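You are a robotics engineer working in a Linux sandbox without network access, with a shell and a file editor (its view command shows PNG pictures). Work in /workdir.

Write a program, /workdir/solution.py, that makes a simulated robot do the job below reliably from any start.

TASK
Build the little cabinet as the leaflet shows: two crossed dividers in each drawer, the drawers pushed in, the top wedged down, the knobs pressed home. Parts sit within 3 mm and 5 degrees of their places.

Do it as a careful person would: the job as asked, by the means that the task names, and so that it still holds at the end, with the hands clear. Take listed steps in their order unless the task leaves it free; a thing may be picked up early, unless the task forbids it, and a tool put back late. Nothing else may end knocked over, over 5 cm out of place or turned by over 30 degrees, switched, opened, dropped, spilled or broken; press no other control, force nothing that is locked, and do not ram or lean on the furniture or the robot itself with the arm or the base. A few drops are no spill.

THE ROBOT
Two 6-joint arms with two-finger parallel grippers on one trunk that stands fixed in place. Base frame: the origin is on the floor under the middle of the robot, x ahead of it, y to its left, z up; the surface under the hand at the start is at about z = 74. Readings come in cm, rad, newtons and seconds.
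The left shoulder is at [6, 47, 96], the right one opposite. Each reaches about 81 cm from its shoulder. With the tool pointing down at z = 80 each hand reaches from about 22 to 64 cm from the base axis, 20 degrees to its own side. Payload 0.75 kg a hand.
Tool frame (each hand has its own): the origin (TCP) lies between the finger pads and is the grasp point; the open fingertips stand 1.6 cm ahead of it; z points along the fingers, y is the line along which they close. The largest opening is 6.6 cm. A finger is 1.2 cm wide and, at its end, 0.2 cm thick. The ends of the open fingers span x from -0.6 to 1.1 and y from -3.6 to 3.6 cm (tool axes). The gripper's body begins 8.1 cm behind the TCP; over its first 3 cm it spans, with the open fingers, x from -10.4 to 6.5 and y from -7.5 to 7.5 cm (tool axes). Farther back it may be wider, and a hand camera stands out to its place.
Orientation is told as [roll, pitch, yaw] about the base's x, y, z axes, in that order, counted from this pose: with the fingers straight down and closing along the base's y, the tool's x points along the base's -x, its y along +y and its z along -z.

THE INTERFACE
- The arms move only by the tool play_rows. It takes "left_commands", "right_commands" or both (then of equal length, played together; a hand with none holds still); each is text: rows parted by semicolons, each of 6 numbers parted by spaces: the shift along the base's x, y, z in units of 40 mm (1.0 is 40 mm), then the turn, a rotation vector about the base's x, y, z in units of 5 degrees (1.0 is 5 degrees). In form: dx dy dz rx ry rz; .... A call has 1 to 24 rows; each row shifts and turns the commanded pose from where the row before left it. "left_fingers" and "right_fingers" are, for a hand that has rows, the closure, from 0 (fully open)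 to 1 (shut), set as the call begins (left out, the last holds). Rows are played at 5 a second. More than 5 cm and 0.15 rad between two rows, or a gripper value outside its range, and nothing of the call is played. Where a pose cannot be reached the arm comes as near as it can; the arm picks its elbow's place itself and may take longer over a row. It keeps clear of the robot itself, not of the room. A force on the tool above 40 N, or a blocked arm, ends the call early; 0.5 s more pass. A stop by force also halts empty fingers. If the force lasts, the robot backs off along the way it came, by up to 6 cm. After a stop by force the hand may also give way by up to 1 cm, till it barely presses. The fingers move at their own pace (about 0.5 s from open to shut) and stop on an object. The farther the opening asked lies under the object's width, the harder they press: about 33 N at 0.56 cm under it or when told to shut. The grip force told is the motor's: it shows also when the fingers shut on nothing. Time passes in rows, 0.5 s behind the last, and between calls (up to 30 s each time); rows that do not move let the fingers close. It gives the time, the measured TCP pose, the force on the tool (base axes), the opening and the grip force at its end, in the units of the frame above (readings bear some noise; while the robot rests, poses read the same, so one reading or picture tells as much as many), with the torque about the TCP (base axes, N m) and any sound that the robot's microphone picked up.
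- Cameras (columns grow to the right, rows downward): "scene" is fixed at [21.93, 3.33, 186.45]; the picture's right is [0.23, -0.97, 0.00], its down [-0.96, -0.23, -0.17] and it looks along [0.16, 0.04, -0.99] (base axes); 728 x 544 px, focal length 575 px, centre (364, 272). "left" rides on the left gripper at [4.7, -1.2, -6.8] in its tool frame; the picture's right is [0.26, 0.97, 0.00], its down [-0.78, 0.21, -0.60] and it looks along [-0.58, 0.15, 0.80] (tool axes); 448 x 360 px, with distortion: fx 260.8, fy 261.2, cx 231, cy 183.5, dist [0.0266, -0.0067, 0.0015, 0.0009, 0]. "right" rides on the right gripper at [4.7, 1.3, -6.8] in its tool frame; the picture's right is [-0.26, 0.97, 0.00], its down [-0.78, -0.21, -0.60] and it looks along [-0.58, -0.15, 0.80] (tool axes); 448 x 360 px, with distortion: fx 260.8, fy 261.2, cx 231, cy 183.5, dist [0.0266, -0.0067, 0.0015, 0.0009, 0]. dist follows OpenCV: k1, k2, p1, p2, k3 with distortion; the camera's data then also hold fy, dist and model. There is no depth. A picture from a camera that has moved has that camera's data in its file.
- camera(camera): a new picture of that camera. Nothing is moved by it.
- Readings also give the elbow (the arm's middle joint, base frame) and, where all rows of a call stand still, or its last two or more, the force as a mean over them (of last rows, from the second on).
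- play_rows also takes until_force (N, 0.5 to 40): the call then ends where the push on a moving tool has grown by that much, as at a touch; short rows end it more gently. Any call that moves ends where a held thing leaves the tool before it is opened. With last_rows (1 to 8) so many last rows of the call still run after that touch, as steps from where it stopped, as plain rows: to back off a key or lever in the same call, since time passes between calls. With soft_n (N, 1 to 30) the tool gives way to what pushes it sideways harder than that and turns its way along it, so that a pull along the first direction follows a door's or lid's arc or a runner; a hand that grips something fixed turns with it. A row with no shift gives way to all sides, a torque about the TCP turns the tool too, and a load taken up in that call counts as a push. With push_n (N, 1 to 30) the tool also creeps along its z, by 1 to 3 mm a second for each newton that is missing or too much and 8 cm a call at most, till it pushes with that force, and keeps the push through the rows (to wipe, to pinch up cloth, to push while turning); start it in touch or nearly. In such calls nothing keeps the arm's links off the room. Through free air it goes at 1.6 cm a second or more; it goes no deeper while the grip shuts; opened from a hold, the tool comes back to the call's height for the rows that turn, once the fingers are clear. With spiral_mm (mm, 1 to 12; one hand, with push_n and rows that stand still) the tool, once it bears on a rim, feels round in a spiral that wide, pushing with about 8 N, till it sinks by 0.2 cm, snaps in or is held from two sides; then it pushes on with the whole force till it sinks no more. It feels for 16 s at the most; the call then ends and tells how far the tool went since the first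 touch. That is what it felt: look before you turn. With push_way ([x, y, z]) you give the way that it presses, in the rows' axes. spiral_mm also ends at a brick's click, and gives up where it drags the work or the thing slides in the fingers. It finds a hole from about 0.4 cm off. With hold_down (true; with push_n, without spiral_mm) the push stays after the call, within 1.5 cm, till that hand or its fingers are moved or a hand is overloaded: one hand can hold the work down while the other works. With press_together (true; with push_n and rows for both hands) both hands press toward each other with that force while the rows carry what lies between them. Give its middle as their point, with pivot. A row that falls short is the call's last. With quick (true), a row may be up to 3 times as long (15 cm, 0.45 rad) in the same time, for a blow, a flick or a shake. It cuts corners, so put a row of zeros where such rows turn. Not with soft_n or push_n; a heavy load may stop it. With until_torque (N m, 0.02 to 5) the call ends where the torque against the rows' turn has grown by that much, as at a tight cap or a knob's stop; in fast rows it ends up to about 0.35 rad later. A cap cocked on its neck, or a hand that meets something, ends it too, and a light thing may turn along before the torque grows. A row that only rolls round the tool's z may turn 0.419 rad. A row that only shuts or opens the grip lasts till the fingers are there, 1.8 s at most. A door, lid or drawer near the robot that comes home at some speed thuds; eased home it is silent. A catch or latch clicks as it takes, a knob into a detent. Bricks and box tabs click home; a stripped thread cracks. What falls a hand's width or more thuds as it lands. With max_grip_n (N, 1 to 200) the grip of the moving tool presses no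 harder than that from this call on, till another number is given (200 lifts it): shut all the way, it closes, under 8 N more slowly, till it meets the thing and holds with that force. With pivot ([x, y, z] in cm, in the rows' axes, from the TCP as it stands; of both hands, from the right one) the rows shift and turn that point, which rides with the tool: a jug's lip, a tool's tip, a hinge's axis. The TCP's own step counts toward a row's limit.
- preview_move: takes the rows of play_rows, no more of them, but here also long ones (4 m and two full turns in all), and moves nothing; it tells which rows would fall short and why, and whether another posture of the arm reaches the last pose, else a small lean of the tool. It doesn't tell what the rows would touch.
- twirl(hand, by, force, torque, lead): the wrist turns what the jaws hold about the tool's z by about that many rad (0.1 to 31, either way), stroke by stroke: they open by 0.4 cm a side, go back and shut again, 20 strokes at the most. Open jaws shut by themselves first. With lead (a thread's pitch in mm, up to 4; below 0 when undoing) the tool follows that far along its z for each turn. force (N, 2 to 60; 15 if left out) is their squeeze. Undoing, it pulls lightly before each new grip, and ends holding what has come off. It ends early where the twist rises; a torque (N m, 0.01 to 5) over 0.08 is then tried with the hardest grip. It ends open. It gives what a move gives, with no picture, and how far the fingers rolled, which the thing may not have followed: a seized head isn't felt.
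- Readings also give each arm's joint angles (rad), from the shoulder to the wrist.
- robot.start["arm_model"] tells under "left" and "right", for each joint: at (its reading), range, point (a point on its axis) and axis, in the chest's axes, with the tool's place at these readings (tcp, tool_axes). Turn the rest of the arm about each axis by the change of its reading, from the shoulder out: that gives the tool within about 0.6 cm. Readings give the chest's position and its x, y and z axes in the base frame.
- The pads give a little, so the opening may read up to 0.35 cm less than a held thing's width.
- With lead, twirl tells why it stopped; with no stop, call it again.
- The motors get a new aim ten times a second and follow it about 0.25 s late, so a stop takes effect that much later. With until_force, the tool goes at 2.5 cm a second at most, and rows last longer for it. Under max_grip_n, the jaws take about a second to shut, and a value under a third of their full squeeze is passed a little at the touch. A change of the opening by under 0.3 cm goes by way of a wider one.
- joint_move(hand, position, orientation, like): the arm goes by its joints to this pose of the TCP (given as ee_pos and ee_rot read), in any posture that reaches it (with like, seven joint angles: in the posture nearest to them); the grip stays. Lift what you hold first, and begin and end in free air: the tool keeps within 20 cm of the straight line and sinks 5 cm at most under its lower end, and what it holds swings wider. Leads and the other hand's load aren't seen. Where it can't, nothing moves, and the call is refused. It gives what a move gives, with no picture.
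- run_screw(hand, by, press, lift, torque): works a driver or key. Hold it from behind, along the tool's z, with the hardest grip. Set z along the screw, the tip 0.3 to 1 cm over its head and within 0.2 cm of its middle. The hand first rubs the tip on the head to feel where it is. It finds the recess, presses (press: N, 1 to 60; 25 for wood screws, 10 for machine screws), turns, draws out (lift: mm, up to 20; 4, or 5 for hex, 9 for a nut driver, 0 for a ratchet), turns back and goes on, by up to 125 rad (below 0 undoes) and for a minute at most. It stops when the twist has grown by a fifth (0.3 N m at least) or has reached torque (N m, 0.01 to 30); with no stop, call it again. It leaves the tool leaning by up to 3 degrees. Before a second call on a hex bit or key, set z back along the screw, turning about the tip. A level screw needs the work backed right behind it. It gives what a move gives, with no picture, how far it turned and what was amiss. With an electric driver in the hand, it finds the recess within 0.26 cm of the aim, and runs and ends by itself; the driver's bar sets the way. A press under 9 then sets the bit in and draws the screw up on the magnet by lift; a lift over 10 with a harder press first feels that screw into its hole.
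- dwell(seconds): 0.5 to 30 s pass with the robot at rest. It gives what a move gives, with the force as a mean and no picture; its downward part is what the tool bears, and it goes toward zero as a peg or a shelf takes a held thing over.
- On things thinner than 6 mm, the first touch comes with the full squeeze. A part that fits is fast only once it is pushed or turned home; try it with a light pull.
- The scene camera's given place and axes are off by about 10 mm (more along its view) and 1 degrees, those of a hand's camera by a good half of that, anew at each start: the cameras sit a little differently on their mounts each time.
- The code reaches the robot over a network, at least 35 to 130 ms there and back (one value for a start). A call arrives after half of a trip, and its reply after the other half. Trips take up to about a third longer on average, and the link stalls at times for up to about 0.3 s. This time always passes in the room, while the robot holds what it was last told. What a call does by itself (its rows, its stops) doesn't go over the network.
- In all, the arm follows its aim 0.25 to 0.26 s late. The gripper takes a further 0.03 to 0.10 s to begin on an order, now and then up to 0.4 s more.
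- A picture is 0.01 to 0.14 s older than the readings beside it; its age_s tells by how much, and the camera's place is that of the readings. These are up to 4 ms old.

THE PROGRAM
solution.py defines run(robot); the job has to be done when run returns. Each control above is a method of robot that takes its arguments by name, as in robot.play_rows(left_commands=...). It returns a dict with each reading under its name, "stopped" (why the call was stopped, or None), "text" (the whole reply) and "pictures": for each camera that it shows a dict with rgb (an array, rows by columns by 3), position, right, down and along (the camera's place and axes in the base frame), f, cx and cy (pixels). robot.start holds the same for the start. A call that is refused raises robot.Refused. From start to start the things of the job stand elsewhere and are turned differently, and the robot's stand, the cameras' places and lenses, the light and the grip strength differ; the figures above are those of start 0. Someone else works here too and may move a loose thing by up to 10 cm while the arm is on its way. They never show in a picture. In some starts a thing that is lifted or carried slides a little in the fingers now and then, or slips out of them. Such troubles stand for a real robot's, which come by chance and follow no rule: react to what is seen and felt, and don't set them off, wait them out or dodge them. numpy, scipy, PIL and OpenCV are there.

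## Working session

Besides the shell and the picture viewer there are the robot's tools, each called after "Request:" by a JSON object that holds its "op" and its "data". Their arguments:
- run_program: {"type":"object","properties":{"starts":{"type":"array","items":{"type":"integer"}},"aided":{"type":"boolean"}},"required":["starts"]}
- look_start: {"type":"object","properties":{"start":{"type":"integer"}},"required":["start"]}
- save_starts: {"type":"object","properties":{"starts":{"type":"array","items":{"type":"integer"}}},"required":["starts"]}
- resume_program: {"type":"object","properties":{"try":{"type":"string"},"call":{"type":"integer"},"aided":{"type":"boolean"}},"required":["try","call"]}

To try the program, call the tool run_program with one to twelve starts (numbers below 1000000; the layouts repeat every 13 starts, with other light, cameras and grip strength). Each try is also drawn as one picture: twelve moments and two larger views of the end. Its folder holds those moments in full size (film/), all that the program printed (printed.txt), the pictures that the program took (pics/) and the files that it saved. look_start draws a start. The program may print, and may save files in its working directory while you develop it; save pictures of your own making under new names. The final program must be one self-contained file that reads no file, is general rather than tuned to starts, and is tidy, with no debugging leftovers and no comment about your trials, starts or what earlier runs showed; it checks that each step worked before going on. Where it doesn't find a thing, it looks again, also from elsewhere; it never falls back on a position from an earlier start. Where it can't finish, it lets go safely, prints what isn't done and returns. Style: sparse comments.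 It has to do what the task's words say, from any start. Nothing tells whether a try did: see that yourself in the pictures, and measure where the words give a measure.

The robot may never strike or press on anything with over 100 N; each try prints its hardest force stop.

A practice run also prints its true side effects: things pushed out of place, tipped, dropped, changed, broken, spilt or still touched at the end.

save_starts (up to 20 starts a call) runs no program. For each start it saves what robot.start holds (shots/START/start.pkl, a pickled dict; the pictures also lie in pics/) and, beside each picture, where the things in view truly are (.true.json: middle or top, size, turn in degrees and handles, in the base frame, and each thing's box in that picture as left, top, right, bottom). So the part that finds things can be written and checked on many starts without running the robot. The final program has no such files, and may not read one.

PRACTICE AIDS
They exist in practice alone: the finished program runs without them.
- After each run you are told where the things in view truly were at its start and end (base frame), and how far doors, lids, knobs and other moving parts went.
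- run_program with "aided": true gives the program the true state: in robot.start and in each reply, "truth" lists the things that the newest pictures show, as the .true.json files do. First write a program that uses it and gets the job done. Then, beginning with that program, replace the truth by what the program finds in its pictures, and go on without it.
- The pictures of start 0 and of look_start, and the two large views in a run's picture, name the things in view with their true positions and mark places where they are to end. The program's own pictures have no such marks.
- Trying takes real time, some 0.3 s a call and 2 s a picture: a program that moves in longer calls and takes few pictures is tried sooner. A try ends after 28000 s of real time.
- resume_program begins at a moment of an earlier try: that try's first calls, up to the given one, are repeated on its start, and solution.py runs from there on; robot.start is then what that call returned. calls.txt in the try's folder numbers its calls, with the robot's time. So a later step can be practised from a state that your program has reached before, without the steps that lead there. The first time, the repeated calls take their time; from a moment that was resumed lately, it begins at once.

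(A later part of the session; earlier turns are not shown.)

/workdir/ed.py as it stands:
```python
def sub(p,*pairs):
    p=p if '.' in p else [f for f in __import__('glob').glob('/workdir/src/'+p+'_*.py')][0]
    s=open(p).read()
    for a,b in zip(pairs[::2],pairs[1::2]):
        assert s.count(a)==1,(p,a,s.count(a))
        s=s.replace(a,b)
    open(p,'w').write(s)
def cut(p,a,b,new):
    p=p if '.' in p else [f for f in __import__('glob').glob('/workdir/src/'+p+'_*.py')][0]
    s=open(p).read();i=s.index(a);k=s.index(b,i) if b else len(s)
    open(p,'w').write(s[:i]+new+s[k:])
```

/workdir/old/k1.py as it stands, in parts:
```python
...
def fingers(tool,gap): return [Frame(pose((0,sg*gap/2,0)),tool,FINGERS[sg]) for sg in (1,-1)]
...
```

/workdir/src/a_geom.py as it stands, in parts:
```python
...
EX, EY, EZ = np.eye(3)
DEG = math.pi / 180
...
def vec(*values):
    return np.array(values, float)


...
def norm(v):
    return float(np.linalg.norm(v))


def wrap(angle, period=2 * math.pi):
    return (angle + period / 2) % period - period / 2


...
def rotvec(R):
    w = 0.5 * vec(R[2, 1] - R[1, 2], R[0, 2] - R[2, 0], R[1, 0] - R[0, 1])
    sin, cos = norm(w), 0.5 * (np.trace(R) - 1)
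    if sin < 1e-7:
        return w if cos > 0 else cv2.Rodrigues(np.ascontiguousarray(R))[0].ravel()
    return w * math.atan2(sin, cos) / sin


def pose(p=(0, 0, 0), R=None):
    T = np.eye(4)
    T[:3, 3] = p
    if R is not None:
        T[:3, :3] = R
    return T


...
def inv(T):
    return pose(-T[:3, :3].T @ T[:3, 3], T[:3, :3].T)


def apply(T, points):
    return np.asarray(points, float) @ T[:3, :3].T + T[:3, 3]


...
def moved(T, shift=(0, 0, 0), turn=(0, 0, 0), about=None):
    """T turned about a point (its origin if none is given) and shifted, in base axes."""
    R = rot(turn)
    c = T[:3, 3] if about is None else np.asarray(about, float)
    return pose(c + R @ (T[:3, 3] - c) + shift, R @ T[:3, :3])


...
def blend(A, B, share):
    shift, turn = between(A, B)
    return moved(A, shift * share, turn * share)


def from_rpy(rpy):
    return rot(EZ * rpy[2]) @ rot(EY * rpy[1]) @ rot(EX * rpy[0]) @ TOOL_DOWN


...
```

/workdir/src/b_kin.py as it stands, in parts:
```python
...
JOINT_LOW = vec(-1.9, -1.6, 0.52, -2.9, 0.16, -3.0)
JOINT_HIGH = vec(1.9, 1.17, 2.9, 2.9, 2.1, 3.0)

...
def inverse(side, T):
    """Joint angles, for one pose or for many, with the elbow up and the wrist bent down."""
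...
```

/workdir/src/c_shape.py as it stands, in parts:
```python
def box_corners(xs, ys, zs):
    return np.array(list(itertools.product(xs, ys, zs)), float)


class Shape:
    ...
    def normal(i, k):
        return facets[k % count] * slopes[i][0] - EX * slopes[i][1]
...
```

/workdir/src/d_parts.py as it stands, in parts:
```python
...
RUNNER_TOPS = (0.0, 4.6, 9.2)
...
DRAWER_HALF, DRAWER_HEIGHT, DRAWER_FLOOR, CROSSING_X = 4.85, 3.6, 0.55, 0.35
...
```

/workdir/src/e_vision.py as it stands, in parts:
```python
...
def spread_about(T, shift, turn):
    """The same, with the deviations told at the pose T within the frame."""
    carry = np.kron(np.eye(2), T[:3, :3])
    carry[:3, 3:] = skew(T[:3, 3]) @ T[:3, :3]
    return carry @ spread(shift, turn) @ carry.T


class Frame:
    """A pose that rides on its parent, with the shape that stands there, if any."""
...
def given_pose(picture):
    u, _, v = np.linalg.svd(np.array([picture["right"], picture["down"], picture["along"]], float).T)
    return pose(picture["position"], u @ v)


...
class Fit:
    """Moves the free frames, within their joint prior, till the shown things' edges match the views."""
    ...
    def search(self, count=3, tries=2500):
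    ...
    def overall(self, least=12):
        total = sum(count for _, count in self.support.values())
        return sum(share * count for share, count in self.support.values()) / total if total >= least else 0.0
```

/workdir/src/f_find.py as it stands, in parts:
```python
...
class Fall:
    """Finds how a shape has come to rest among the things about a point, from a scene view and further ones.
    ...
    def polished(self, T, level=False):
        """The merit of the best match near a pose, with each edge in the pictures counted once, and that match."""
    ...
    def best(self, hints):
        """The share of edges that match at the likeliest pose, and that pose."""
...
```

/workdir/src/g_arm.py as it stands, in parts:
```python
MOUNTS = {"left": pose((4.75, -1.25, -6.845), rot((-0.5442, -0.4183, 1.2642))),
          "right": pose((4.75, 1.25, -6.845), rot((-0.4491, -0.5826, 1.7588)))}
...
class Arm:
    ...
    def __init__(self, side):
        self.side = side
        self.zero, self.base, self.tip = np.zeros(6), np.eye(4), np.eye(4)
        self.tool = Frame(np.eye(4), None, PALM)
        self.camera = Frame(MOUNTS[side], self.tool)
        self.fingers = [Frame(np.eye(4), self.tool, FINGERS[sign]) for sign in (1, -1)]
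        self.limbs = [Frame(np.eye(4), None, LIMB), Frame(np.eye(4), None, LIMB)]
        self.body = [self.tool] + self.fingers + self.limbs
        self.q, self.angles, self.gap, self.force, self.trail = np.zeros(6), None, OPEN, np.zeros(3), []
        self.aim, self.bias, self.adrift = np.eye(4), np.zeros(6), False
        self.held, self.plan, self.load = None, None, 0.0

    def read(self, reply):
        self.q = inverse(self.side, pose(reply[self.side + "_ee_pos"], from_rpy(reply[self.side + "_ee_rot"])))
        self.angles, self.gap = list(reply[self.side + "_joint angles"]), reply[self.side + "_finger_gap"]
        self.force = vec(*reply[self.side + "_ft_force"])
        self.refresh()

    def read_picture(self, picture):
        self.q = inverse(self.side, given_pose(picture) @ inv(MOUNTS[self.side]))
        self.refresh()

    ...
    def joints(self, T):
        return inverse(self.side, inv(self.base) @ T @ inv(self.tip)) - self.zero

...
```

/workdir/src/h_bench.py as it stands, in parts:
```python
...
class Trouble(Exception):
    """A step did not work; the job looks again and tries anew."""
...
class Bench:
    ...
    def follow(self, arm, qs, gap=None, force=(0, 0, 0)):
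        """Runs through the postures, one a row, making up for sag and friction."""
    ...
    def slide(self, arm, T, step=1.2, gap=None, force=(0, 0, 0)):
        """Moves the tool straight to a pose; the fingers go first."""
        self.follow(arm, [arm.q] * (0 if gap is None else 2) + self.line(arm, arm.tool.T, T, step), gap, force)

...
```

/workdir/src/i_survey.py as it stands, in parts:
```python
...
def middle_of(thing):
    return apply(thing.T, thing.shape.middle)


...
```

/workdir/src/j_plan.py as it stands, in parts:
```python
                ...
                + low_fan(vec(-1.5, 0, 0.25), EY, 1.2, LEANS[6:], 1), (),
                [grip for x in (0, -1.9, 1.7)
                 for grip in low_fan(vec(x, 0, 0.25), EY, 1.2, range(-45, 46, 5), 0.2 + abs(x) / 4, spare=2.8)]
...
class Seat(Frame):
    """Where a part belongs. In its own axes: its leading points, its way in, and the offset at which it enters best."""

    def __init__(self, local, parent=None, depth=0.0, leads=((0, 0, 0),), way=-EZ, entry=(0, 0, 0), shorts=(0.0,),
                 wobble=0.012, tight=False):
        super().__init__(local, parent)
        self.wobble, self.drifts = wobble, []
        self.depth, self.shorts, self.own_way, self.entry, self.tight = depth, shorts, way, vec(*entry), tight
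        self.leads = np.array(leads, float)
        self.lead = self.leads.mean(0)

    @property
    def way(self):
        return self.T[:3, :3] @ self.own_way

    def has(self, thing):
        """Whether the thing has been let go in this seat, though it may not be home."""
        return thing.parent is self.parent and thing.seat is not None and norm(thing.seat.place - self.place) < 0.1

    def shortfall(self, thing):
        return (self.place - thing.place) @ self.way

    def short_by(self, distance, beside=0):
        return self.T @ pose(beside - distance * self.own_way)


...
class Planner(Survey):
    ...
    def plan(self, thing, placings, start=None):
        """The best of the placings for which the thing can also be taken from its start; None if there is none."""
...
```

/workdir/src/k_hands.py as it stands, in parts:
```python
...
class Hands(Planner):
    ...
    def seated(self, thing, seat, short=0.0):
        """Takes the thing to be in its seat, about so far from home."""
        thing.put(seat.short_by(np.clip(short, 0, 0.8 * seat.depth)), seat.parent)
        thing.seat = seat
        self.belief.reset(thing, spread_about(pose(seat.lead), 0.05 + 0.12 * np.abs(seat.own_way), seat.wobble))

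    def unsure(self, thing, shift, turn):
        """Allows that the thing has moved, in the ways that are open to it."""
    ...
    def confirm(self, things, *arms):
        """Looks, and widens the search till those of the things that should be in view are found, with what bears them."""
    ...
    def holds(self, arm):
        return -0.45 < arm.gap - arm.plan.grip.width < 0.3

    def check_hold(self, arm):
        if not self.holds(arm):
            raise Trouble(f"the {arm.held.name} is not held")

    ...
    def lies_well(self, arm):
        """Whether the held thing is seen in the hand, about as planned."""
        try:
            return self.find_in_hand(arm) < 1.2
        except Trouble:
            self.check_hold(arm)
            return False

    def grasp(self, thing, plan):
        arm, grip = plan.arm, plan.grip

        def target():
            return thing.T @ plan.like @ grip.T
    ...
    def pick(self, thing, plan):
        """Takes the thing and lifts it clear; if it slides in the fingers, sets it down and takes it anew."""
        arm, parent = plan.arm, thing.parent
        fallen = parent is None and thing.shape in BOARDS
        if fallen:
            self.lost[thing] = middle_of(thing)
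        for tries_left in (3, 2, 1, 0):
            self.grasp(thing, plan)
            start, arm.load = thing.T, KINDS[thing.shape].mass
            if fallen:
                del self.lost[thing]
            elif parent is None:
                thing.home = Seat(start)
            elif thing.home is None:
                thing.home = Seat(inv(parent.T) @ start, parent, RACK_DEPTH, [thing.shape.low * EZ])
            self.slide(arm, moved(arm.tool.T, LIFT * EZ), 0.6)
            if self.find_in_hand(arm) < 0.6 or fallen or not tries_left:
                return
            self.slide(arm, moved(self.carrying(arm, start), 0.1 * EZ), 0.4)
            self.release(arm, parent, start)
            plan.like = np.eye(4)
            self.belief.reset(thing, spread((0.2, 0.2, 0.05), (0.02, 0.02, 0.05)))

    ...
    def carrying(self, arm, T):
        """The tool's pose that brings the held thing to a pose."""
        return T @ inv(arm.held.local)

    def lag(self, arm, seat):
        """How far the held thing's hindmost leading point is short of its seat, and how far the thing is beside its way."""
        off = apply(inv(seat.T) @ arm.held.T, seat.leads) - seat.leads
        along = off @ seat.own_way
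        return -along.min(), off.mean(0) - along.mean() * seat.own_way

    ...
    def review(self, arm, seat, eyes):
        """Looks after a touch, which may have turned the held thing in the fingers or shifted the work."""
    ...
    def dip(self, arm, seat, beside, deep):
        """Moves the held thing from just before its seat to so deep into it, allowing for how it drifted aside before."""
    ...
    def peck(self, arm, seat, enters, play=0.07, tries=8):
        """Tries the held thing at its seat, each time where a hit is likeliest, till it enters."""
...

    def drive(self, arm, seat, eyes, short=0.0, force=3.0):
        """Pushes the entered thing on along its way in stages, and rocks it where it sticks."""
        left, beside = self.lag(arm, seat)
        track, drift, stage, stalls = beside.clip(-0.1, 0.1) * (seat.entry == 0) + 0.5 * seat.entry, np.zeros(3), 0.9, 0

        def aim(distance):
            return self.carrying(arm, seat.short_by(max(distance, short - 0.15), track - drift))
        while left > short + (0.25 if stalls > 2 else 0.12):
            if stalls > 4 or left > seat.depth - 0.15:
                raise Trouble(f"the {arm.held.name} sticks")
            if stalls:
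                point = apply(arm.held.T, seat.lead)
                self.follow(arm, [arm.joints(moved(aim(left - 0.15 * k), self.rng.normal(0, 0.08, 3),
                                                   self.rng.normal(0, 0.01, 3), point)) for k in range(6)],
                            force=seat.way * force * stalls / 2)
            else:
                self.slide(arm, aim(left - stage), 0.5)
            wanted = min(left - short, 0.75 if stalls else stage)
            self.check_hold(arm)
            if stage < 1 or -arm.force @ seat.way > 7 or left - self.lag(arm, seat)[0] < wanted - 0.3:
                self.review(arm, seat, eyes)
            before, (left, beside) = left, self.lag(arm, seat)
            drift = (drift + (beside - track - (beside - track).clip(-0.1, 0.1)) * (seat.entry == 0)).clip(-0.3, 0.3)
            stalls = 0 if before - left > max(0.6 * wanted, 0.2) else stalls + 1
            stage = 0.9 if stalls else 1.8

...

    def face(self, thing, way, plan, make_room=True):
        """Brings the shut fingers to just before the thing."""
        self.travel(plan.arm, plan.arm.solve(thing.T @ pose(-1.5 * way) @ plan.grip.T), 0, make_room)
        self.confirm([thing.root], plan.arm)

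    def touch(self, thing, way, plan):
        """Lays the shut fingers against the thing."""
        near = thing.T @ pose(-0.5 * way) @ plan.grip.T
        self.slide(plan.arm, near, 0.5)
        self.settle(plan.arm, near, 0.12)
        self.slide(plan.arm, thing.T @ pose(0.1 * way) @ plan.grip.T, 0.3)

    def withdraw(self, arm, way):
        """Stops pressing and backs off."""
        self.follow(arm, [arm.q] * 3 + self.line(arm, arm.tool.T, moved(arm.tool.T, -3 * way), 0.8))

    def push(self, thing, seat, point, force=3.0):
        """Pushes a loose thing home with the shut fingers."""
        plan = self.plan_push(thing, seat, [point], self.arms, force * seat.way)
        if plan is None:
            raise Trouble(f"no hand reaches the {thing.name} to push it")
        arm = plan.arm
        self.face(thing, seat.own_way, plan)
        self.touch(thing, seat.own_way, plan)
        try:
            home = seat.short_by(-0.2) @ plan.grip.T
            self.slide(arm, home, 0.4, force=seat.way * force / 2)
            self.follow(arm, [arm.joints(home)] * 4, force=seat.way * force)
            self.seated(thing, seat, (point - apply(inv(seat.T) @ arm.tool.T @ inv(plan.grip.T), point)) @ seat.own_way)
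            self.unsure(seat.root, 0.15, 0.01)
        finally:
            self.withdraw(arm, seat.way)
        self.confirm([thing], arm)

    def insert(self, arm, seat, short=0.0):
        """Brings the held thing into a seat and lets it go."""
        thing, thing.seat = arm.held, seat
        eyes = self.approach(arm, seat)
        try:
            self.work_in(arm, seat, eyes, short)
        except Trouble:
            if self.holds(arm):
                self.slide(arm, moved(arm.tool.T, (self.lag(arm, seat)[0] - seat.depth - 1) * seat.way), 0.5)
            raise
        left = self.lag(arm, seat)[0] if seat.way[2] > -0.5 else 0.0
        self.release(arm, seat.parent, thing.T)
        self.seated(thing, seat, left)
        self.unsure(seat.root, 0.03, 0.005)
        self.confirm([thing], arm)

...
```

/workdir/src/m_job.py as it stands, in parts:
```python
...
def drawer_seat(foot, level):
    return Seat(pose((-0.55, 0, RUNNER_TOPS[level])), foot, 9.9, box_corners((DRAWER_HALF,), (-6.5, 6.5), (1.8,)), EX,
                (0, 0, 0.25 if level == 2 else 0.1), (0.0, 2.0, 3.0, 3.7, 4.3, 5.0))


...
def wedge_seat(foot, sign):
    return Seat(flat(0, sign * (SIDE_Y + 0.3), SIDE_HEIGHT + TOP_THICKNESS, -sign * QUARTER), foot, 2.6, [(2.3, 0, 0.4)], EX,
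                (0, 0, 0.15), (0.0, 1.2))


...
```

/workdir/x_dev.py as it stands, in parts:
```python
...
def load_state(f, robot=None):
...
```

```bash
cd /workdir && cat src/f_find.py; cat t64.py
```

```text
CELL = 0.25
FIELD_X, FIELD_Y = np.arange(8, 92, CELL), np.arange(-68, 72, CELL)
FIELD = np.stack(np.meshgrid(FIELD_X, FIELD_Y, indexing="ij"), -1)
RIM = 44


def from_above(view, z):
    """The picture redrawn on the field's grid at one height, and where it has anything to show."""
    local = apply(inv(view.frame.T), np.dstack([FIELD, np.full(FIELD.shape[:2], z)]))
    pixels = view.lens(local).astype(np.float32)
    shown = (local[..., 2] > 1) & np.all((pixels > 2) & (pixels < view.size - 3), -1)
    return cv2.remap(view.image, pixels[..., 0], pixels[..., 1], cv2.INTER_LINEAR,
                     borderMode=cv2.BORDER_REPLICATE), shown


def cells_of(points):
    return (np.asarray(points)[..., :2] - FIELD[0, 0]) / CELL


def paint(mask, points):
    hull = cv2.convexHull(np.round(cells_of(points)[:, ::-1].clip(-2000, 2000)).astype(np.int32))
    cv2.fillConvexPoly(mask, hull, 1)


def covered(view, things, z):
    """The cells at one height that the things hide from the view."""
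    mask, eye = np.zeros(FIELD.shape[:2], np.uint8), view.frame.place
    for thing in things:
        for piece in thing.shape.pieces:
            rays = apply(thing.T, piece) - eye
            paint(mask, eye + rays * ((z - eye[2]) / np.minimum(rays[:, 2], -0.5))[:, None])
    return mask


def disc(radius):
    size = 2 * round(radius / CELL) + 1
    return cv2.getStructuringElement(cv2.MORPH_ELLIPSE, (size, size))


def peaks(score, count, apart):
    score = score.astype(np.float32)
    for _ in range(count):
        i, j = np.unravel_index(score.argmax(), score.shape)
        yield i, j, float(score[i, j])
        cv2.circle(score, (int(j), int(i)), int(apart), -1e9, -1)


def spaced(ends, count):
    """Points spaced evenly along edges, with the direction and the index of the edge at each."""
    lengths = np.linalg.norm(ends[:, 1] - ends[:, 0], axis=1)
    marks = (np.arange(count) + 0.5) * lengths.sum() / count
    which = np.searchsorted(np.cumsum(lengths), marks)
    ways = (ends[:, 1] - ends[:, 0])[which] / lengths[which, None]
    return ends[which, 1] - ways * (np.cumsum(lengths)[which] - marks)[:, None], ways, which


def level_edges(members):
    """Samples of the upper, level edges of an assembly, and their directions, by height."""
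    points, ways, _ = spaced(np.concatenate([apply(m.T, m.shape.ends[m.shape.convex & np.any(
        m.shape.normals @ m.T[2, :3] > 0.9, 1)]) for m in members]), 90)
    levels = np.round(points[:, 2] * 2)
    return {points[levels == z, 2].mean(): (points[levels == z, :2], ways[levels == z, :2])
            for z in np.unique(levels) if np.sum(levels == z) > 5}


def flat_places(view, members, yaws, count, known=()):
    """Shifts and turns on the table under which an assembly, posed about the origin, matches the picture best."""
    rows, columns = (n - 2 * RIM for n in FIELD.shape[:2])
    sums = np.zeros((len(yaws), (rows + 1) // 2, (columns + 1) // 2), np.uint16)
    for level, (points, ways) in level_edges(members).items():
        maps = widened(edge_maps(from_above(view, level)[0]), 2)
        maps[:, cv2.dilate(covered(view, list(known) + view.blockers, level), disc(0.5)) > 0] = 60
        for total, yaw in zip(sums, yaws):
            R = rot(EZ * yaw)[:2, :2]
            cells = np.round(points @ R.T / CELL).astype(int).clip(-RIM, RIM) + RIM
            for (i, j), k in zip(cells, direction_index(*(ways @ R.T).T)):
                total += maps[k, i:i + rows:2, j:j + columns:2]
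    return [flat(*FIELD[RIM + 2 * i, RIM + 2 * j], 0, yaws[sums[:, i, j].argmax()])
            for i, j, _ in peaks(sums.max(0), count, 5)]


def height_map(things):
    heights = np.full(FIELD.shape[:2], TABLE)
    for thing in things:
        for piece in thing.shape.pieces:
            mask, corners = np.zeros(heights.shape, np.uint8), apply(thing.T, piece)
            paint(mask, corners)
            heights = np.maximum(heights, mask * corners[:, 2].max())
    return cv2.erode(heights, np.ones((3, 3)))


def silhouette(view, things):
    mask, back = np.zeros(view.image.shape[:2], np.uint8), inv(view.frame.T)
    for piece in (apply(back @ thing.T, piece) for thing in things for piece in thing.shape.pieces):
        ahead = piece[:, 2] > 1
        cuts = [a + (b - a) * (1 - a[2]) / (b[2] - a[2]) for a in piece[ahead] for b in piece[~ahead]]
        if ahead.any():
            pixels = view.lens(np.array([*piece[ahead], *cuts]))
            cv2.fillConvexPoly(mask, cv2.convexHull(pixels.clip(-9000, 9000).astype(np.int32)), 1)
    return mask > 0


def unexplained(view, things):
    """The view's edge maps, with the edges of the things and of what blocks the view played down."""
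    maps, known = np.array(edge_maps(view.image)), Outline(view, things, things, step=1.5)
    maps[:, cv2.dilate(silhouette(view, view.blockers).astype(np.uint8), np.ones((7, 7))) > 0] = 50
    for (u, v), k in zip(known.pixels.astype(int), direction_index(known.along[:, 1], known.along[:, 0])):
        own = np.arange(k - 1, k + 2) % DIRECTIONS, slice(v - 2, v + 4), slice(u - 2, u + 4)
        maps[own] = np.minimum(maps[own], 80)
    return maps


def woodiness(view, things):
    """Up to 1, how like the upper face of a large part each pixel is; 0 where a known one or the robot stands."""
    red, known = view.image[..., 0], silhouette(view, [thing for thing in things if thing.shape in LIGHT_PARTS])
    return np.clip(10 * red / np.percentile(red[known], 75) - 8, -0.5, 1) * ~(known | silhouette(view, view.blockers))


def projected(view, points, turns, places):
    """The pixels of a shape's points at each of many poses, also rounded, and which of them are in the picture."""
    back = inv(view.frame.T)
    pixels = view.lens(points @ (back[:3, :3] @ turns).transpose(0, 2, 1) + apply(back, places)[:, None])
    u, v = np.moveaxis((pixels + 0.5).clip(0, view.size - 1).astype(int), -1, 0)
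    return pixels, u, v, np.all((pixels > 0) & (pixels < view.size), 2)


class Fall:
    """Finds how a shape has come to rest among the things about a point, from a scene view and further ones.
    Many poses at once are given as turns and places; their merit counts in cm of matching edges."""

    def __init__(self, views, shape, point, things, rng):
        self.views, self.shape, self.point, self.rng = views, shape, point, rng
        self.things = [Frame(thing.T, None, SLOTTED.get(thing.shape, thing.shape)) for thing in things]
        self.heights, self.wood = height_map(self.things), woodiness(views[0], self.things)
        self.edges = [unexplained(view, self.things) for view in views]
        self.scales = [view.focal[0] / norm(point - view.frame.place) for view in views]

    def hovering(self, turns, places):
        skin = self.shape.skin(0.25 * self.shape.radius) @ turns.transpose(0, 2, 1) + places[:, None]
        i, j = np.moveaxis(np.round(cells_of(skin)).astype(int).clip(0, np.array(self.heights.shape) - 1), -1, 0)
        return (skin[..., 2] - self.heights[i, j]).min(1)

    def landings(self, count=15000):
        shape, rng = self.shape, self.rng
        odds = np.repeat((shape.high - shape.low) ** -0.5, 2)
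        faces = Rotation.from_rotvec(math.pi / 2 * np.array([EY, -EY, EX, -EX, 0 * EX, 2 * EX]))
        tilts = rng.normal(0, 0.5, (count, 3)) * (rng.uniform(size=(count, 3)) < (0.4, 0.4, 0))
        turns = (Rotation.from_rotvec(np.outer(rng.uniform(0, 2 * math.pi, count), EZ)) * Rotation.from_rotvec(tilts)
                 * faces[rng.choice(6, count, p=odds / odds.sum())]).as_matrix()
        places = self.point + rng.standard_t(2, (count, 3)).clip(-8, 8) * (2 + 0.3 * shape.radius) - turns @ shape.middle
        return turns, places - np.outer(self.hovering(turns, places), EZ)

    def body_merit(self, turns, places):
        """For covering wood in the scene view, for resting on something and for being near the point."""
        view, shape = self.views[0], self.shape
        eyes, size = np.einsum("nji,nj->ni", turns, view.frame.place - places), shape.high - shape.low
        _, u, v, _ = projected(view, shape.middle + 0.8 * (shape.skin(0.4 * shape.radius) - shape.middle), turns, places)
        area = np.abs(eyes) @ (size.prod() / size) / np.linalg.norm(eyes, axis=1)
        return (2 * area * self.wood[v, u].mean(1) / shape.radius
                - 1.5 * shape.radius * np.abs(self.hovering(turns, places)).clip(0.2, 2)
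                - 0.4 * np.linalg.norm(places + turns @ shape.middle - self.point, axis=1))

    def edge_merit(self, view, maps, turns, places):
        shape, ends = self.shape, self.shape.ends[self.shape.convex]
        points, ways, which = spaced(ends, 48)
        normals, eyes = shape.normals[shape.convex][which], np.einsum("nji,nj->ni", turns, view.frame.place - places)
        facing = np.einsum("mkj,nj->nmk", normals, eyes) > np.einsum("mkj,mj->mk", normals, points)
        pixels, u, v, shown = projected(view, points, turns, places)
        along = projected(view, points + 0.1 * ways, turns, places)[0] - pixels
        lengths = np.linalg.norm(along, axis=2) * np.linalg.norm(np.diff(ends, axis=1), axis=2).sum() / 4.8
        hits = maps[direction_index(along[..., 1], along[..., 0]), v, u] / 175 - 0.45
        return np.sum(shown * (facing[..., 0] != facing[..., 1]) * lengths * hits, 1)

    def guesses(self):
        """Poses, drawn at random and bred, at which the shape's outline roughly matches."""
        shape, flocks = self.shape, (self.landings() for _ in range(12))
        for blur, keep in ((0.5, 500), (0.4, 400), (0.3, 300), (0.2, 200)):
            maps = [widened(own, max(1, round(blur * scale))) for own, scale in zip(self.edges, self.scales)]
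            merits, turns, places = map(np.concatenate, zip(*[(self.body_merit(*flock) + sum(
                self.edge_merit(view, own, *flock) / scale for view, own, scale in zip(self.views, maps, self.scales)), *flock)
                for flock in flocks]))
            order, leaders = np.argsort(-merits)[:8000], []
            corners = box_corners(*zip(shape.low, shape.high)) @ turns[order].transpose(0, 2, 1) + places[order, None]
            while len(order) and len(leaders) < keep:
                leaders.append(order[0])
                apart = np.abs(corners - corners[0]).max((1, 2)) > 1.2
                order, corners = order[apart], corners[apart]
            parents = np.repeat(leaders, 40)
            spin, shift = self.rng.normal(0, blur, (2, len(parents), 3)) * (self.rng.uniform(size=(2, len(parents), 3)) < 0.5)
            children = Rotation.from_rotvec(spin / (0.4 * shape.radius)).as_matrix() @ turns[parents]
            flocks = [(turns[leaders], places[leaders]),
                      (children, places[parents] + shift + (turns[parents] - children) @ shape.middle)]
        return [pose(places[k], turns[k]) for k in leaders]

    def polished(self, T, level=False):
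        """The merit of the best match near a pose, with each edge in the pictures counted once, and that match."""
        thing, prior = Frame(T, None, self.shape), lying(T, 0.4, 0.15, 0.1) if level else spread(0.4, 0.15)
        fit = Fit(self.views, [thing], self.things + [thing], [thing], prior, 5).refine((5, 3, 2))
        merit = self.body_merit(thing.T[None, :3, :3], thing.place[None])[0]
        for view, maps, scale in zip(self.views, self.edges, self.scales):
            outline = Outline(view, [thing], fit.things, step=2)
            u, v = np.round(outline.pixels).astype(int).T[:, None] + np.mgrid[-1:2, -1:2].reshape(2, 9, 1)
            cells = np.unique(np.ravel_multi_index((direction_index(*outline.along.T[::-1]), v, u), maps.shape))
            merit += np.sum(maps.flat[cells] / 175 - 0.35) / (3 * scale)
        return merit + self.shape.radius * (3 * fit.overall() + 0.3 * level), fit.overall(), thing.T

    def settled(self, T):
        level = levelled(T)
        level[:3, 3] += apply(T, self.shape.middle) - apply(level, self.shape.middle)
        return moved(level, -EZ * self.hovering(level[None, :3, :3], level[None, :3, 3]))

    def best(self, hints):
        """The share of edges that match at the likeliest pose, and that pose."""
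        results = [self.polished(T) for T in self.guesses()] + [self.polished(T, True) for T in hints]
        middle = self.shape.middle
        flips = [moved(np.eye(4), turn=math.pi * axis, about=middle) for axis in (EX, EY, EZ, 0 * EZ, 0 * EZ)]
        for count in (12, 6, 4, 3):
            results.sort(key=lambda result: -result[0])
            results += [self.polished(self.settled(T), True) for _, _, T in results[:count]]
            results += [self.polished(moved(T @ flip, *self.rng.normal(0, 0.02 * count, (2, 3)) * [[1], [0.6]], apply(T, middle)))
                        for _, _, T in results[:count] for flip in flips]
        return max(results, key=lambda result: result[0])[1:]


def unlike_table(image, free):
    """How much redder each cell is than the table, and how bright it is beside the table round it."""
    red, green = image[..., 0], image[..., 1]
    hue = cv2.GaussianBlur((red - green) / (red + green + 8), (0, 0), 0.6)
    middle = free & (np.abs(FIELD[..., 0] - 52) < 22) & (np.abs(FIELD[..., 1] - 5) < 48)
    off = hue - np.percentile(hue[middle if middle.sum() > 500 else free], 35)
    table = (free & (off < 0.03)).astype(np.float32)
    around = cv2.blur(green * table, (41, 41)) + 0.01 * np.median(green[table > 0])
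    return off, green * (cv2.blur(table, (41, 41)) + 0.01) / around


def largest(mask):
    count, labels, stats, _ = cv2.connectedComponentsWithStats(mask.astype(np.uint8))
    return labels == (1 + stats[1:, cv2.CC_STAT_AREA].argmax() if count > 1 else 1)


def table_and_leaflet(view, things):
    """The cells of the table that things can lie on, and a prism round the leaflet."""
    image, shown = from_above(view, TABLE)
    taken = cv2.dilate(covered(view, things, TABLE), disc(1)) > 0
    free = shown & ~taken & (cv2.dilate(covered(view, view.blockers, TABLE), disc(3)) == 0)
    off, _ = unlike_table(image, free)
    plain = cv2.morphologyEx((free & (off < 0.035)).astype(np.uint8), cv2.MORPH_OPEN, disc(0.75))
    table, leaflet = np.zeros_like(plain), np.zeros_like(plain)
    paint(table, FIELD[largest(cv2.morphologyEx(plain | taken, cv2.MORPH_CLOSE, disc(1.5)))])
    other = table & free & (plain == 0) & (FIELD[..., 0] > 58)
    outline = FIELD[largest(cv2.morphologyEx(other, cv2.MORPH_OPEN, disc(2.5)))]
    if len(outline) < 1500:
        return table > 0, None
    corners = cv2.approxPolyDP(cv2.convexHull(outline.astype(np.float32)), 1.2, True)[:, 0]
    paint(leaflet, corners)
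    return (table > 0) & (cv2.dilate(leaflet, disc(1.5)) == 0), Shape(
        pieces=[[(x + 0.25 * rise, y, TABLE + rise) for x, y in corners for rise in (0, 30)]])


def dark_spots(view, things, table):
    """Small dark parts on the table, the plainest first: the place of each, and its yaw if it is long."""
    level, half = TABLE + 1.3, 14
    image, shown = from_above(view, level)
    hidden = cv2.morphologyEx(cv2.dilate(covered(view, things, level), disc(0.25)), cv2.MORPH_CLOSE, disc(1))
    hidden |= cv2.dilate(covered(view, view.blockers, level), disc(2))
    free = shown & (cv2.erode(table.astype(np.uint8), disc(1)) > 0) & (hidden == 0)
    if free.sum() < 500:
        return []
    off, light = unlike_table(image, free)
    dark = np.pad(np.clip((off - 0.02) / 0.04, 0, 1) * np.clip((0.8 - light) / 0.2, 0, 1) * free, 3 * half)
    grid = np.mgrid[-half:half + 1, -half:half + 1] * CELL
    yaws, edges = [None], [np.hypot(*grid) - 1.05]
    for yaw in np.arange(12) * math.pi / 12:
        along, across = np.tensordot(rot(EZ * yaw)[:2, :2].T, grid, 1)
        yaws.append(yaw), edges.append(np.maximum(np.abs(along) - 2.2, np.abs(across) - 0.6))
    kernels = [((e < 0) / np.sum(e < 0) - 0.7 * (np.abs(e - 0.9) < 0.35) / np.sum(np.abs(e - 0.9) < 0.35))
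               .astype(np.float32) for e in edges]
    dark, spots = dark.astype(np.float32), []
    for i, j, _ in peaks(cv2.blur(dark, (5, 5)), 16, 6):
        window = dark[max(i - 2 * half, 0):i + 2 * half + 1, max(j - 2 * half, 0):j + 2 * half + 1]
        scores = np.array([cv2.matchTemplate(window, kernel, cv2.TM_CCORR) for kernel in kernels])
        k, di, dj = np.unravel_index(scores.argmax(), scores.shape)
        if scores.max() > 0.3:
            window[di:di + 2 * half + 1, dj:dj + 2 * half + 1] *= edges[k] > 0.45
            spots.append((scores.max(), FIELD[0, 0] + CELL * vec(i + di - 4 * half, j + dj - 4 * half), yaws[k]))
    return [(place, yaw) for _, place, yaw in sorted(spots, key=lambda spot: -spot[0])]
exec(open('/workdir/dev.py').read())
for f in sys.argv[1:]:
    j=load_state(f);th,point,views=j.dbg
    known=[o for o in j.things if o.root is not th]; seats=list(filter(None,(th.home,th.seat)))
    for n in (2,3):
        F=Fall(views[:n],th.shape,point,known,j.rng)
        print(f,n,'hints',[np.round(F.polished(s.T,True)[:2],2) for s in seats],'found',np.round(F.polished(th.T,True)[:2],2),middle_of(th),point)
```

```bash
cd /workdir && cat src/a_geom.py ed.py mall.sh
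```

```text
import collections
import contextlib
import functools
import itertools
import math

import cv2
import numpy as np
from scipy.sparse.csgraph import dijkstra
from scipy.spatial import ConvexHull
from scipy.spatial.transform import Rotation

# Lengths are in cm and angles in rad. A pose is a 4 x 4 matrix.

EX, EY, EZ = np.eye(3)
DEG = math.pi / 180
TOOL_DOWN = np.diag([-1.0, 1.0, -1.0])


def vec(*values):
    return np.array(values, float)


def unit(v):
    return v / np.linalg.norm(v)


def norm(v):
    return float(np.linalg.norm(v))


def wrap(angle, period=2 * math.pi):
    return (angle + period / 2) % period - period / 2


def rot(rotvec):
    return cv2.Rodrigues(np.asarray(rotvec, float).reshape(3, 1))[0]


def skew(v):
    return np.cross(np.eye(3), v)


def rotvec(R):
    w = 0.5 * vec(R[2, 1] - R[1, 2], R[0, 2] - R[2, 0], R[1, 0] - R[0, 1])
    sin, cos = norm(w), 0.5 * (np.trace(R) - 1)
    if sin < 1e-7:
        return w if cos > 0 else cv2.Rodrigues(np.ascontiguousarray(R))[0].ravel()
    return w * math.atan2(sin, cos) / sin


def pose(p=(0, 0, 0), R=None):
    T = np.eye(4)
    T[:3, 3] = p
    if R is not None:
        T[:3, :3] = R
    return T


def flat(x, y, z, yaw=0.0):
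    return pose((x, y, z), rot(EZ * yaw))


def inv(T):
    return pose(-T[:3, :3].T @ T[:3, 3], T[:3, :3].T)


def apply(T, points):
    return np.asarray(points, float) @ T[:3, :3].T + T[:3, 3]


def yaw_of(T):
    return math.atan2(T[1, 0], T[0, 0])


def levelling(T):
    """The turn that points straight up whichever axis of a pose is most nearly upright, seen from the pose."""
    axis = np.abs(T[2, :3]).argmax()
    return math.pi / 2 * np.array([[EY, -EY], [-EX, EX], [2 * EX, 0 * EX]])[axis, int(T[2, axis] > 0)]


def levelled(T):
    """The pose turned as little as makes one of its axes upright."""
    up = T[:3, :3] @ rot(levelling(T))[2]
    return moved(T, turn=np.cross(up, EZ) / np.sinc(math.acos(min(up[2], 1)) / math.pi))


def tilt_of(T):
    return math.acos(np.clip(T[2, 2], -1, 1))


def moved(T, shift=(0, 0, 0), turn=(0, 0, 0), about=None):
    """T turned about a point (its origin if none is given) and shifted, in base axes."""
    R = rot(turn)
    c = T[:3, 3] if about is None else np.asarray(about, float)
    return pose(c + R @ (T[:3, 3] - c) + shift, R @ T[:3, :3])


def backed(T, distance):
    return T @ pose(-distance * EZ)


def between(A, B):
    """Shift and turn, in base axes, that lead from A to B."""
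    return B[:3, 3] - A[:3, 3], rotvec(B[:3, :3] @ A[:3, :3].T)


def blend(A, B, share):
    shift, turn = between(A, B)
    return moved(A, shift * share, turn * share)


def from_rpy(rpy):
    return rot(EZ * rpy[2]) @ rot(EY * rpy[1]) @ rot(EX * rpy[0]) @ TOOL_DOWN


def to_rpy(R):
    M = R @ TOOL_DOWN
    return [math.atan2(M[2, 1], M[2, 2]), -math.asin(np.clip(M[2, 0], -1, 1)), math.atan2(M[1, 0], M[0, 0])]


def tool_axes(heading, lean=0.0, roll=0.0):
    """Fingers down, then leant so that they point along the heading, then rolled about themselves."""
    return rot(EZ * heading) @ rot(-EY * lean) @ TOOL_DOWN @ rot(EZ * roll)
def sub(p,*pairs):
    p=p if '.' in p else [f for f in __import__('glob').glob('/workdir/src/'+p+'_*.py')][0]
    s=open(p).read()
    for a,b in zip(pairs[::2],pairs[1::2]):
        assert s.count(a)==1,(p,a,s.count(a))
        s=s.replace(a,b)
    open(p,'w').write(s)
def cut(p,a,b,new):
    p=p if '.' in p else [f for f in __import__('glob').glob('/workdir/src/'+p+'_*.py')][0]
    s=open(p).read();i=s.index(a);k=s.index(b,i) if b else len(s)
    open(p,'w').write(s[:i]+new+s[k:])
#!/bin/bash
cd /workdir; echo "$@" | tr ' ' '\n' | xargs -P 2 -I{} sh -c 'timeout 500 python3 -u mock.py {} > v/mock{}.txt 2>&1'
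for n in "$@"; do grep '!!\|Error' v/mock$n.txt; tail -n 1 v/mock$n.txt | sed 's/longd:l0.. short:l0.. //g' | cut -c1-420; done
```

```bash
cd /workdir && cp -r src src_bak_0935 && cat > /tmp/e1.py <<'E'
from ed import *
sub('g','''        self.held, self.plan, self.load = None, None, 0.0

    def read(self, reply):
        self.q = inverse(self.side, pose(reply[self.side + "_ee_pos"], from_rpy(reply[self.side + "_ee_rot"])))
''','''        self.held, self.plan, self.load = None, None, 0.0
        self.reading, self.mount, self.pictures = np.eye(4), MOUNTS[side], 0

    def read(self, reply):
        self.reading = pose(reply[self.side + "_ee_pos"], from_rpy(reply[self.side + "_ee_rot"]))
        self.q = inverse(self.side, self.reading)
''','''        self.q = inverse(self.side, given_pose(picture) @ inv(MOUNTS[self.side]))
''','''        """The camera's pose is told more finely than the tool's; the offset between the two is averaged."""
        self.pictures += 1
        self.mount = blend(self.mount, inv(self.reading) @ given_pose(picture), 1 / self.pictures)
        self.q = inverse(self.side, given_pose(picture) @ inv(self.mount))
''')
sub('b','vec(1.9, 1.17,','vec(1.9, 1.2,')
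sub('j','for x in (0, -1.9, 1.7)','for x in (0, -1.5, 1.4)',
'''    """Where a part belongs. In its own axes: its leading points, its way in, and the offset at which it enters best."""

    def __init__(self, local, parent=None, depth=0.0, leads=((0, 0, 0),), way=-EZ, entry=(0, 0, 0), shorts=(0.0,),
                 wobble=0.012, tight=False):
        super().__init__(local, parent)
        self.wobble, self.drifts = wobble, []
        self.depth, self.shorts, self.own_way, self.entry, self.tight = depth, shorts, way, vec(*entry), tight
''','''    """Where a part belongs. In its own axes: its leading points, its way in, the heights at which it best enters and
    rides on, and how far short of home it may be let go."""

    def __init__(self, local, parent=None, depth=0.0, leads=((0, 0, 0),), way=-EZ, heights=(0, 0), shorts=(0.0,),
                 wobble=0.012, tight=False):
        super().__init__(local, parent)
        self.wobble, self.drifts = wobble, []
        self.depth, self.shorts, self.own_way, self.tight = depth, shorts, way, tight
        self.entry, self.ride = np.outer(heights, EZ)
''','''    def has(self, thing):''','''    @property
    def level(self):
        return self.way[2] > -0.5

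    def has(self, thing):''')
sub('m','''    return Seat(pose((-0.55, 0, RUNNER_TOPS[level])), foot, 9.9, box_corners((DRAWER_HALF,), (-6.5, 6.5), (1.8,)), EX,
                (0, 0, 0.25 if level == 2 else 0.1), (0.0, 2.0, 3.0, 3.7, 4.3, 5.0))''',
'''    heights, shorts = ((0.25, 0.15), (3.0, 3.6, 4.1)) if level == 2 else ((0.1, 0.1), (3.0, 3.7, 4.3, 5.0))
    return Seat(pose((-0.55, 0, RUNNER_TOPS[level])), foot, 9.9, box_corners((DRAWER_HALF,), (-6.5, 6.5), (1.8,)), EX,
                heights, shorts)''',
'''(0, 0, 0.15), (0.0, 1.2))''','''(0.15, 0.04), (1.2, 1.6))''')
cut('k','    def drive(self','    def face(self','''    def drive(self, arm, seat, eyes, short, force=3.0):
        """Lowers the entered thing in stages, and rocks it where it sticks."""
        left, beside = self.lag(arm, seat)
        track, drift, stage, stalls = beside.clip(-0.1, 0.1), np.zeros(3), 0.9, 0

        def aim(distance):
            return self.carrying(arm, seat.short_by(max(distance, short - 0.15), track - drift))
        while left > short + (0.25 if stalls > 2 else 0.12):
            if stalls > 4 or left > seat.depth - 0.15:
                raise Trouble(f"the {arm.held.name} sticks")
            if stalls:
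                point = apply(arm.held.T, seat.lead)
                self.follow(arm, [arm.joints(moved(aim(left - 0.15 * k), self.rng.normal(0, 0.08, 3),
                                                   self.rng.normal(0, 0.01, 3), point)) for k in range(6)],
                            force=seat.way * force * stalls / 2)
            else:
                self.slide(arm, aim(left - stage), 0.5)
            wanted = min(left - short, 0.75 if stalls else stage)
            self.check_hold(arm)
            if stage < 1 or -arm.force @ seat.way > 7 or left - self.lag(arm, seat)[0] < wanted - 0.3:
                self.review(arm, seat, eyes)
            before, (left, beside) = left, self.lag(arm, seat)
            drift = (drift + beyond(beside - track, 0.1)).clip(-0.3, 0.3)
            stalls = 0 if before - left > max(0.6 * wanted, 0.2) else stalls + 1
            stage = 0.9 if stalls else 1.8

    def run_in(self, arm, seat, eyes, short):
        """Slides the entered thing along its level way in stages. Its drag would pull the soft arm aside and jam it, so
        the arm pushes against that drag, and eases off where it sticks."""
        left, beside = self.lag(arm, seat)
        track, drift, stalls = seat.ride + 0.5 * EY * beside.clip(-0.1, 0.1), np.zeros(3), 0
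        while left > short + 0.25:
            goal, drag = max(left - 0.9, short - 0.1), 4 * arm.load * min(1 + stalls, 2.5)
            self.slide(arm, self.carrying(arm, seat.short_by(goal, track - drift)), 0.4, force=drag * seat.way)
            self.check_hold(arm)
            if left > seat.depth - 1.2 or self.lag(arm, seat)[0] > goal + 0.35:
                self.review(arm, seat, eyes)
            left, beside = self.lag(arm, seat)
            if left < goal + 0.45:
                drift = (drift + 0.7 * beyond(beside - track, 0.12)).clip(-0.3, 0.3)
                continue
            stalls += 1
            self.slide(arm, self.carrying(arm, seat.short_by(left + 0.4 * (not seat.bears(left)), track - drift)), 0.3)
            if stalls > 4 or seat.bears(left):
                raise Trouble(f"the {arm.held.name} sticks")
            left = self.lag(arm, seat)[0]

    def work_in(self, arm, seat, eyes, short):
        def enters(beside):
            self.dip(arm, seat, beside, 0.65)
            self.review(arm, seat, eyes)
            left, beside = self.lag(arm, seat)
            return left < seat.depth - 0.33 and norm(beside - seat.entry) < 0.35
        self.peck(arm, seat, enters)
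        (self.run_in if seat.level else self.drive)(arm, seat, eyes, short)

''')
sub('j','''    def has(self, thing):''','''    def bears(self, short):
        """Whether a thing so far from home may be let go, to be pushed on by the fingers."""
        return self.level and not self.tight and short < max(self.shorts) + 0.1

    def has(self, thing):''')
sub('k','''        except Trouble:
            if self.holds(arm):
                self.slide(arm, moved(arm.tool.T, (self.lag(arm, seat)[0] - seat.depth - 1) * seat.way), 0.5)
            raise
        left = self.lag(arm, seat)[0] if seat.way[2] > -0.5 else 0.0
''','''        except Trouble:
            if not self.holds(arm):
                raise
            if not seat.bears(self.lag(arm, seat)[0]):
                self.slide(arm, moved(arm.tool.T, (self.lag(arm, seat)[0] - seat.depth - 1) * seat.way), 0.5)
                raise
        left = self.lag(arm, seat)[0] * seat.level
''')
sub('a','''def rot(rotvec):''','''def beyond(values, play):
    return values - np.clip(values, -play, play)


def rot(rotvec):''')
E
python3 /tmp/e1.py; grep -n 'beyond\|wrap(' src/*.py | cut -c1-140; ls runs/044_start45/f*.pkl; grep -h -A0 'FACE' runs/044_start35/log.txt | cut -c1-100
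```

```text
src/a_geom.py:32:def wrap(angle, period=2 * math.pi):
src/a_geom.py:36:def beyond(values, play):
src/g_arm.py:106:        """The force along a way beyond which the robot would take the arm for blocked."""
src/h_bench.py:19:            beyond = np.abs(local - shape.middle) - (shape.high - shape.middle)
src/h_bench.py:20:            apart = np.maximum(np.maximum(beyond[..., 0], beyond[..., 1]), beyond[..., 2])
src/j_plan.py:19:def fan(middles, across, width, leans, beyond=1.0, spare=1.6, cost=0.0, down=-EZ, best=0):
src/j_plan.py:20:    """Grips whose tips reach beyond each middle, leant about the line of closing by so many degrees."""
src/j_plan.py:21:    return [Grip(middle + beyond * ahead, flip * across, ahead, width, spare, cost + ((lean - best) / 70) ** 2)
src/k_hands.py:250:            drift = (drift + beyond(beside - track, 0.1)).clip(-0.3, 0.3)
src/k_hands.py:267:                drift = (drift + 0.7 * beyond(beside - track, 0.12)).clip(-0.3, 0.3)
runs/044_start45/f041.pkl
  524 c367  FACE drawer left cost 1.01 tip [-5.09  0.    2.53] z [ 0.87  0.   -0.5 ] x [-0.5  -0.   
--
  595 c412  FACE drawer left cost 0.74 tip [-5.09  0.    2.53] z [ 0.87  0.   -0.5 ] x [-0.5  -0.   
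--
  999 c656  FACE top left cost 4.81 tip [-3.91  3.13  1.45] z [-0.25 -0.43 -0.87] x [ 0.43  0.75 -0.
--
 1028 c679  FACE knob left cost 0.95 tip [-2.09  0.   -0.16] z [ 0.87  0.   -0.5 ] x [ 0. -1. -0.] s
--
 1053 c685  FACE top right cost 4.51 tip [-3.79 -3.35  1.25] z [-0.13  0.22 -0.97] x [0.87 0.5  0.  
--
 1148 c740  FACE top left cost 4.32 tip [-3.91  3.13  1.45] z [-0.25 -0.43 -0.87] x [ 0.43  0.75 -0.
--
 1177 c763  FACE knob left cost 0.81 tip [-2.09  0.   -0.16] z [ 0.87  0.   -0.5 ] x [ 0. -1. -0.] s
--
 1196 c768  FACE top right cost 4.04 tip [-3.91 -3.13  1.44] z [-0.25  0.43 -0.87] x [-0.43  0.75  0
--
 1294 c830  FACE top left cost 5.27 tip [-3.91  3.13  1.44] z [-0.25 -0.43 -0.87] x [-0.43 -0.75  0.
--
 1370 c877  FACE top left cost 3.37 tip [-3.91  3.13  1.45] z [-0.25 -0.43 -0.87] x [ 0.43  0.75 -0.
--
 1396 c897  FACE knob left cost 0.79 tip [-2.24  0.22 -0.41] z [ 0.87  0.   -0.5 ] x [ 0.35 -0.71  0
--
 1415 c902  FACE top right cost 5.21 tip [-3.87 -3.2   1.55] z [-0.35  0.61 -0.71] x [ 0.35 -0.61 -0
```

```bash
cd /workdir && cat > /tmp/e2.py <<'E'
from ed import *
sub('a','''def wrap(angle, period=2 * math.pi):
    return (angle + period / 2) % period - period / 2


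def beyond(values''','def excess(values')
sub('k','drift + beyond(','drift + excess(','0.7 * beyond(','0.7 * excess(',
'if stalls > 4 or seat.bears(left):','if stalls > 4 or seat.bears(left) or left > seat.depth - 0.15:')
cut('k','''        self.touch(thing, seat.own_way, plan)
        try:
            home''','    def insert(self','''        self.touch(thing, seat.own_way, plan)

        def left():
            return (point - apply(inv(seat.T) @ arm.tool.T @ inv(plan.grip.T), point)) @ seat.own_way

        def aim(distance):
            return seat.short_by(max(distance, -0.2)) @ plan.grip.T
        try:
            goal = left()
            while goal > -0.1 and left() < goal + 0.6:
                goal -= 1.3
                self.slide(arm, aim(goal), 0.4, force=seat.way * force / 2)
            self.follow(arm, [arm.joints(aim(left() - 0.5))] * 4, force=seat.way * force)
            self.seated(thing, seat, left())
            self.unsure(seat.root, 0.15, 0.01)
        finally:
            self.withdraw(arm, seat.way)
        self.confirm([thing], arm)
        if seat.shortfall(thing) > 0.5:
            raise Trouble(f"the {thing.name} does not go home")

''')
sub('k','RACK_DEPTH, [thing.shape.low * EZ])','RACK_DEPTH, [thing.shape.low * EZ], wobble=0.04)')
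E
python3 /tmp/e2.py; cat > t70.py <<'E'
exec(open('/workdir/dev.py').read())
for f in sys.argv[1:]:
    j=load_state(f);th,point,views=j.dbg
    known=[o for o in j.things if o.root is not th]; seats=list(filter(None,(th.home,th.seat)))
    for n in (2,3):
        F=Fall(views[:n],th.shape,point,known,j.rng)
        for s in seats:
            x=Frame(s.T,None,th.shape)
            fit=Fit(views[:n],[x],F.things+[x],[x],spread_about(pose(s.lead),0.15,0.06)).search(3,1500)
            r=F.polished(x.T)
            print(f,n,'seat',s.place,round(fit.overall(),2),np.round(r[:2],2),rotvec((inv(s.T)@r[2])[:3,:3])/DEG,(inv(s.T)@r[2])[:3,3])
        print('   found',np.round(F.polished(th.T,True)[:2],2),middle_of(th),point)
E
OMP_NUM_THREADS=1 python3 t70.py runs/044_start45/f041.pkl; ls runs/*/f[0-9]*.pkl | tail -30
```

```text
runs/044_start45/f041.pkl 2 seat [ 46.97 -23.47  74.53] 0.93 [57.66  0.94] [-0.06 -3.77  0.37] [-0.09  0.08  0.05]
   found [80.24  0.82] [ 54.61 -63.4   74.18] [ 47.1  -23.57  75.5 ]
runs/044_start45/f041.pkl 3 seat [ 46.97 -23.47  74.53] 0.93 [57.66  0.94] [-0.06 -3.77  0.37] [-0.09  0.08  0.05]
   found [138.     0.79] [ 54.61 -63.4   74.18] [ 47.1  -23.57  75.5 ]
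runs/039_start3/f032.pkl
runs/039_start3/f081.pkl
runs/040_start2/f018.pkl
runs/040_start2/f037.pkl
runs/040_start2/f054.pkl
runs/040_start2/f060.pkl
runs/040_start2/f063.pkl
runs/040_start3/f018.pkl
runs/040_start3/f034.pkl
runs/040_start3/f049.pkl
runs/040_start3/f052.pkl
runs/040_start3/f055.pkl
runs/040_start3/f058.pkl
runs/040_start3/f061.pkl
runs/040_start3/f064.pkl
runs/040_start3/f067.pkl
runs/040_start4/f017.pkl
runs/040_start4/f032.pkl
runs/040_start4/f035.pkl
runs/040_start4/f038.pkl
runs/040_start4/f041.pkl
runs/040_start4/f044.pkl
runs/040_start4/f047.pkl
runs/040_start4/f050.pkl
runs/040_start7/f018.pkl
runs/040_start7/f034.pkl
runs/042_start31/f031.pkl
runs/042_start31/f063.pkl
runs/042_start31/f066.pkl
runs/044_start45/f041.pkl
```

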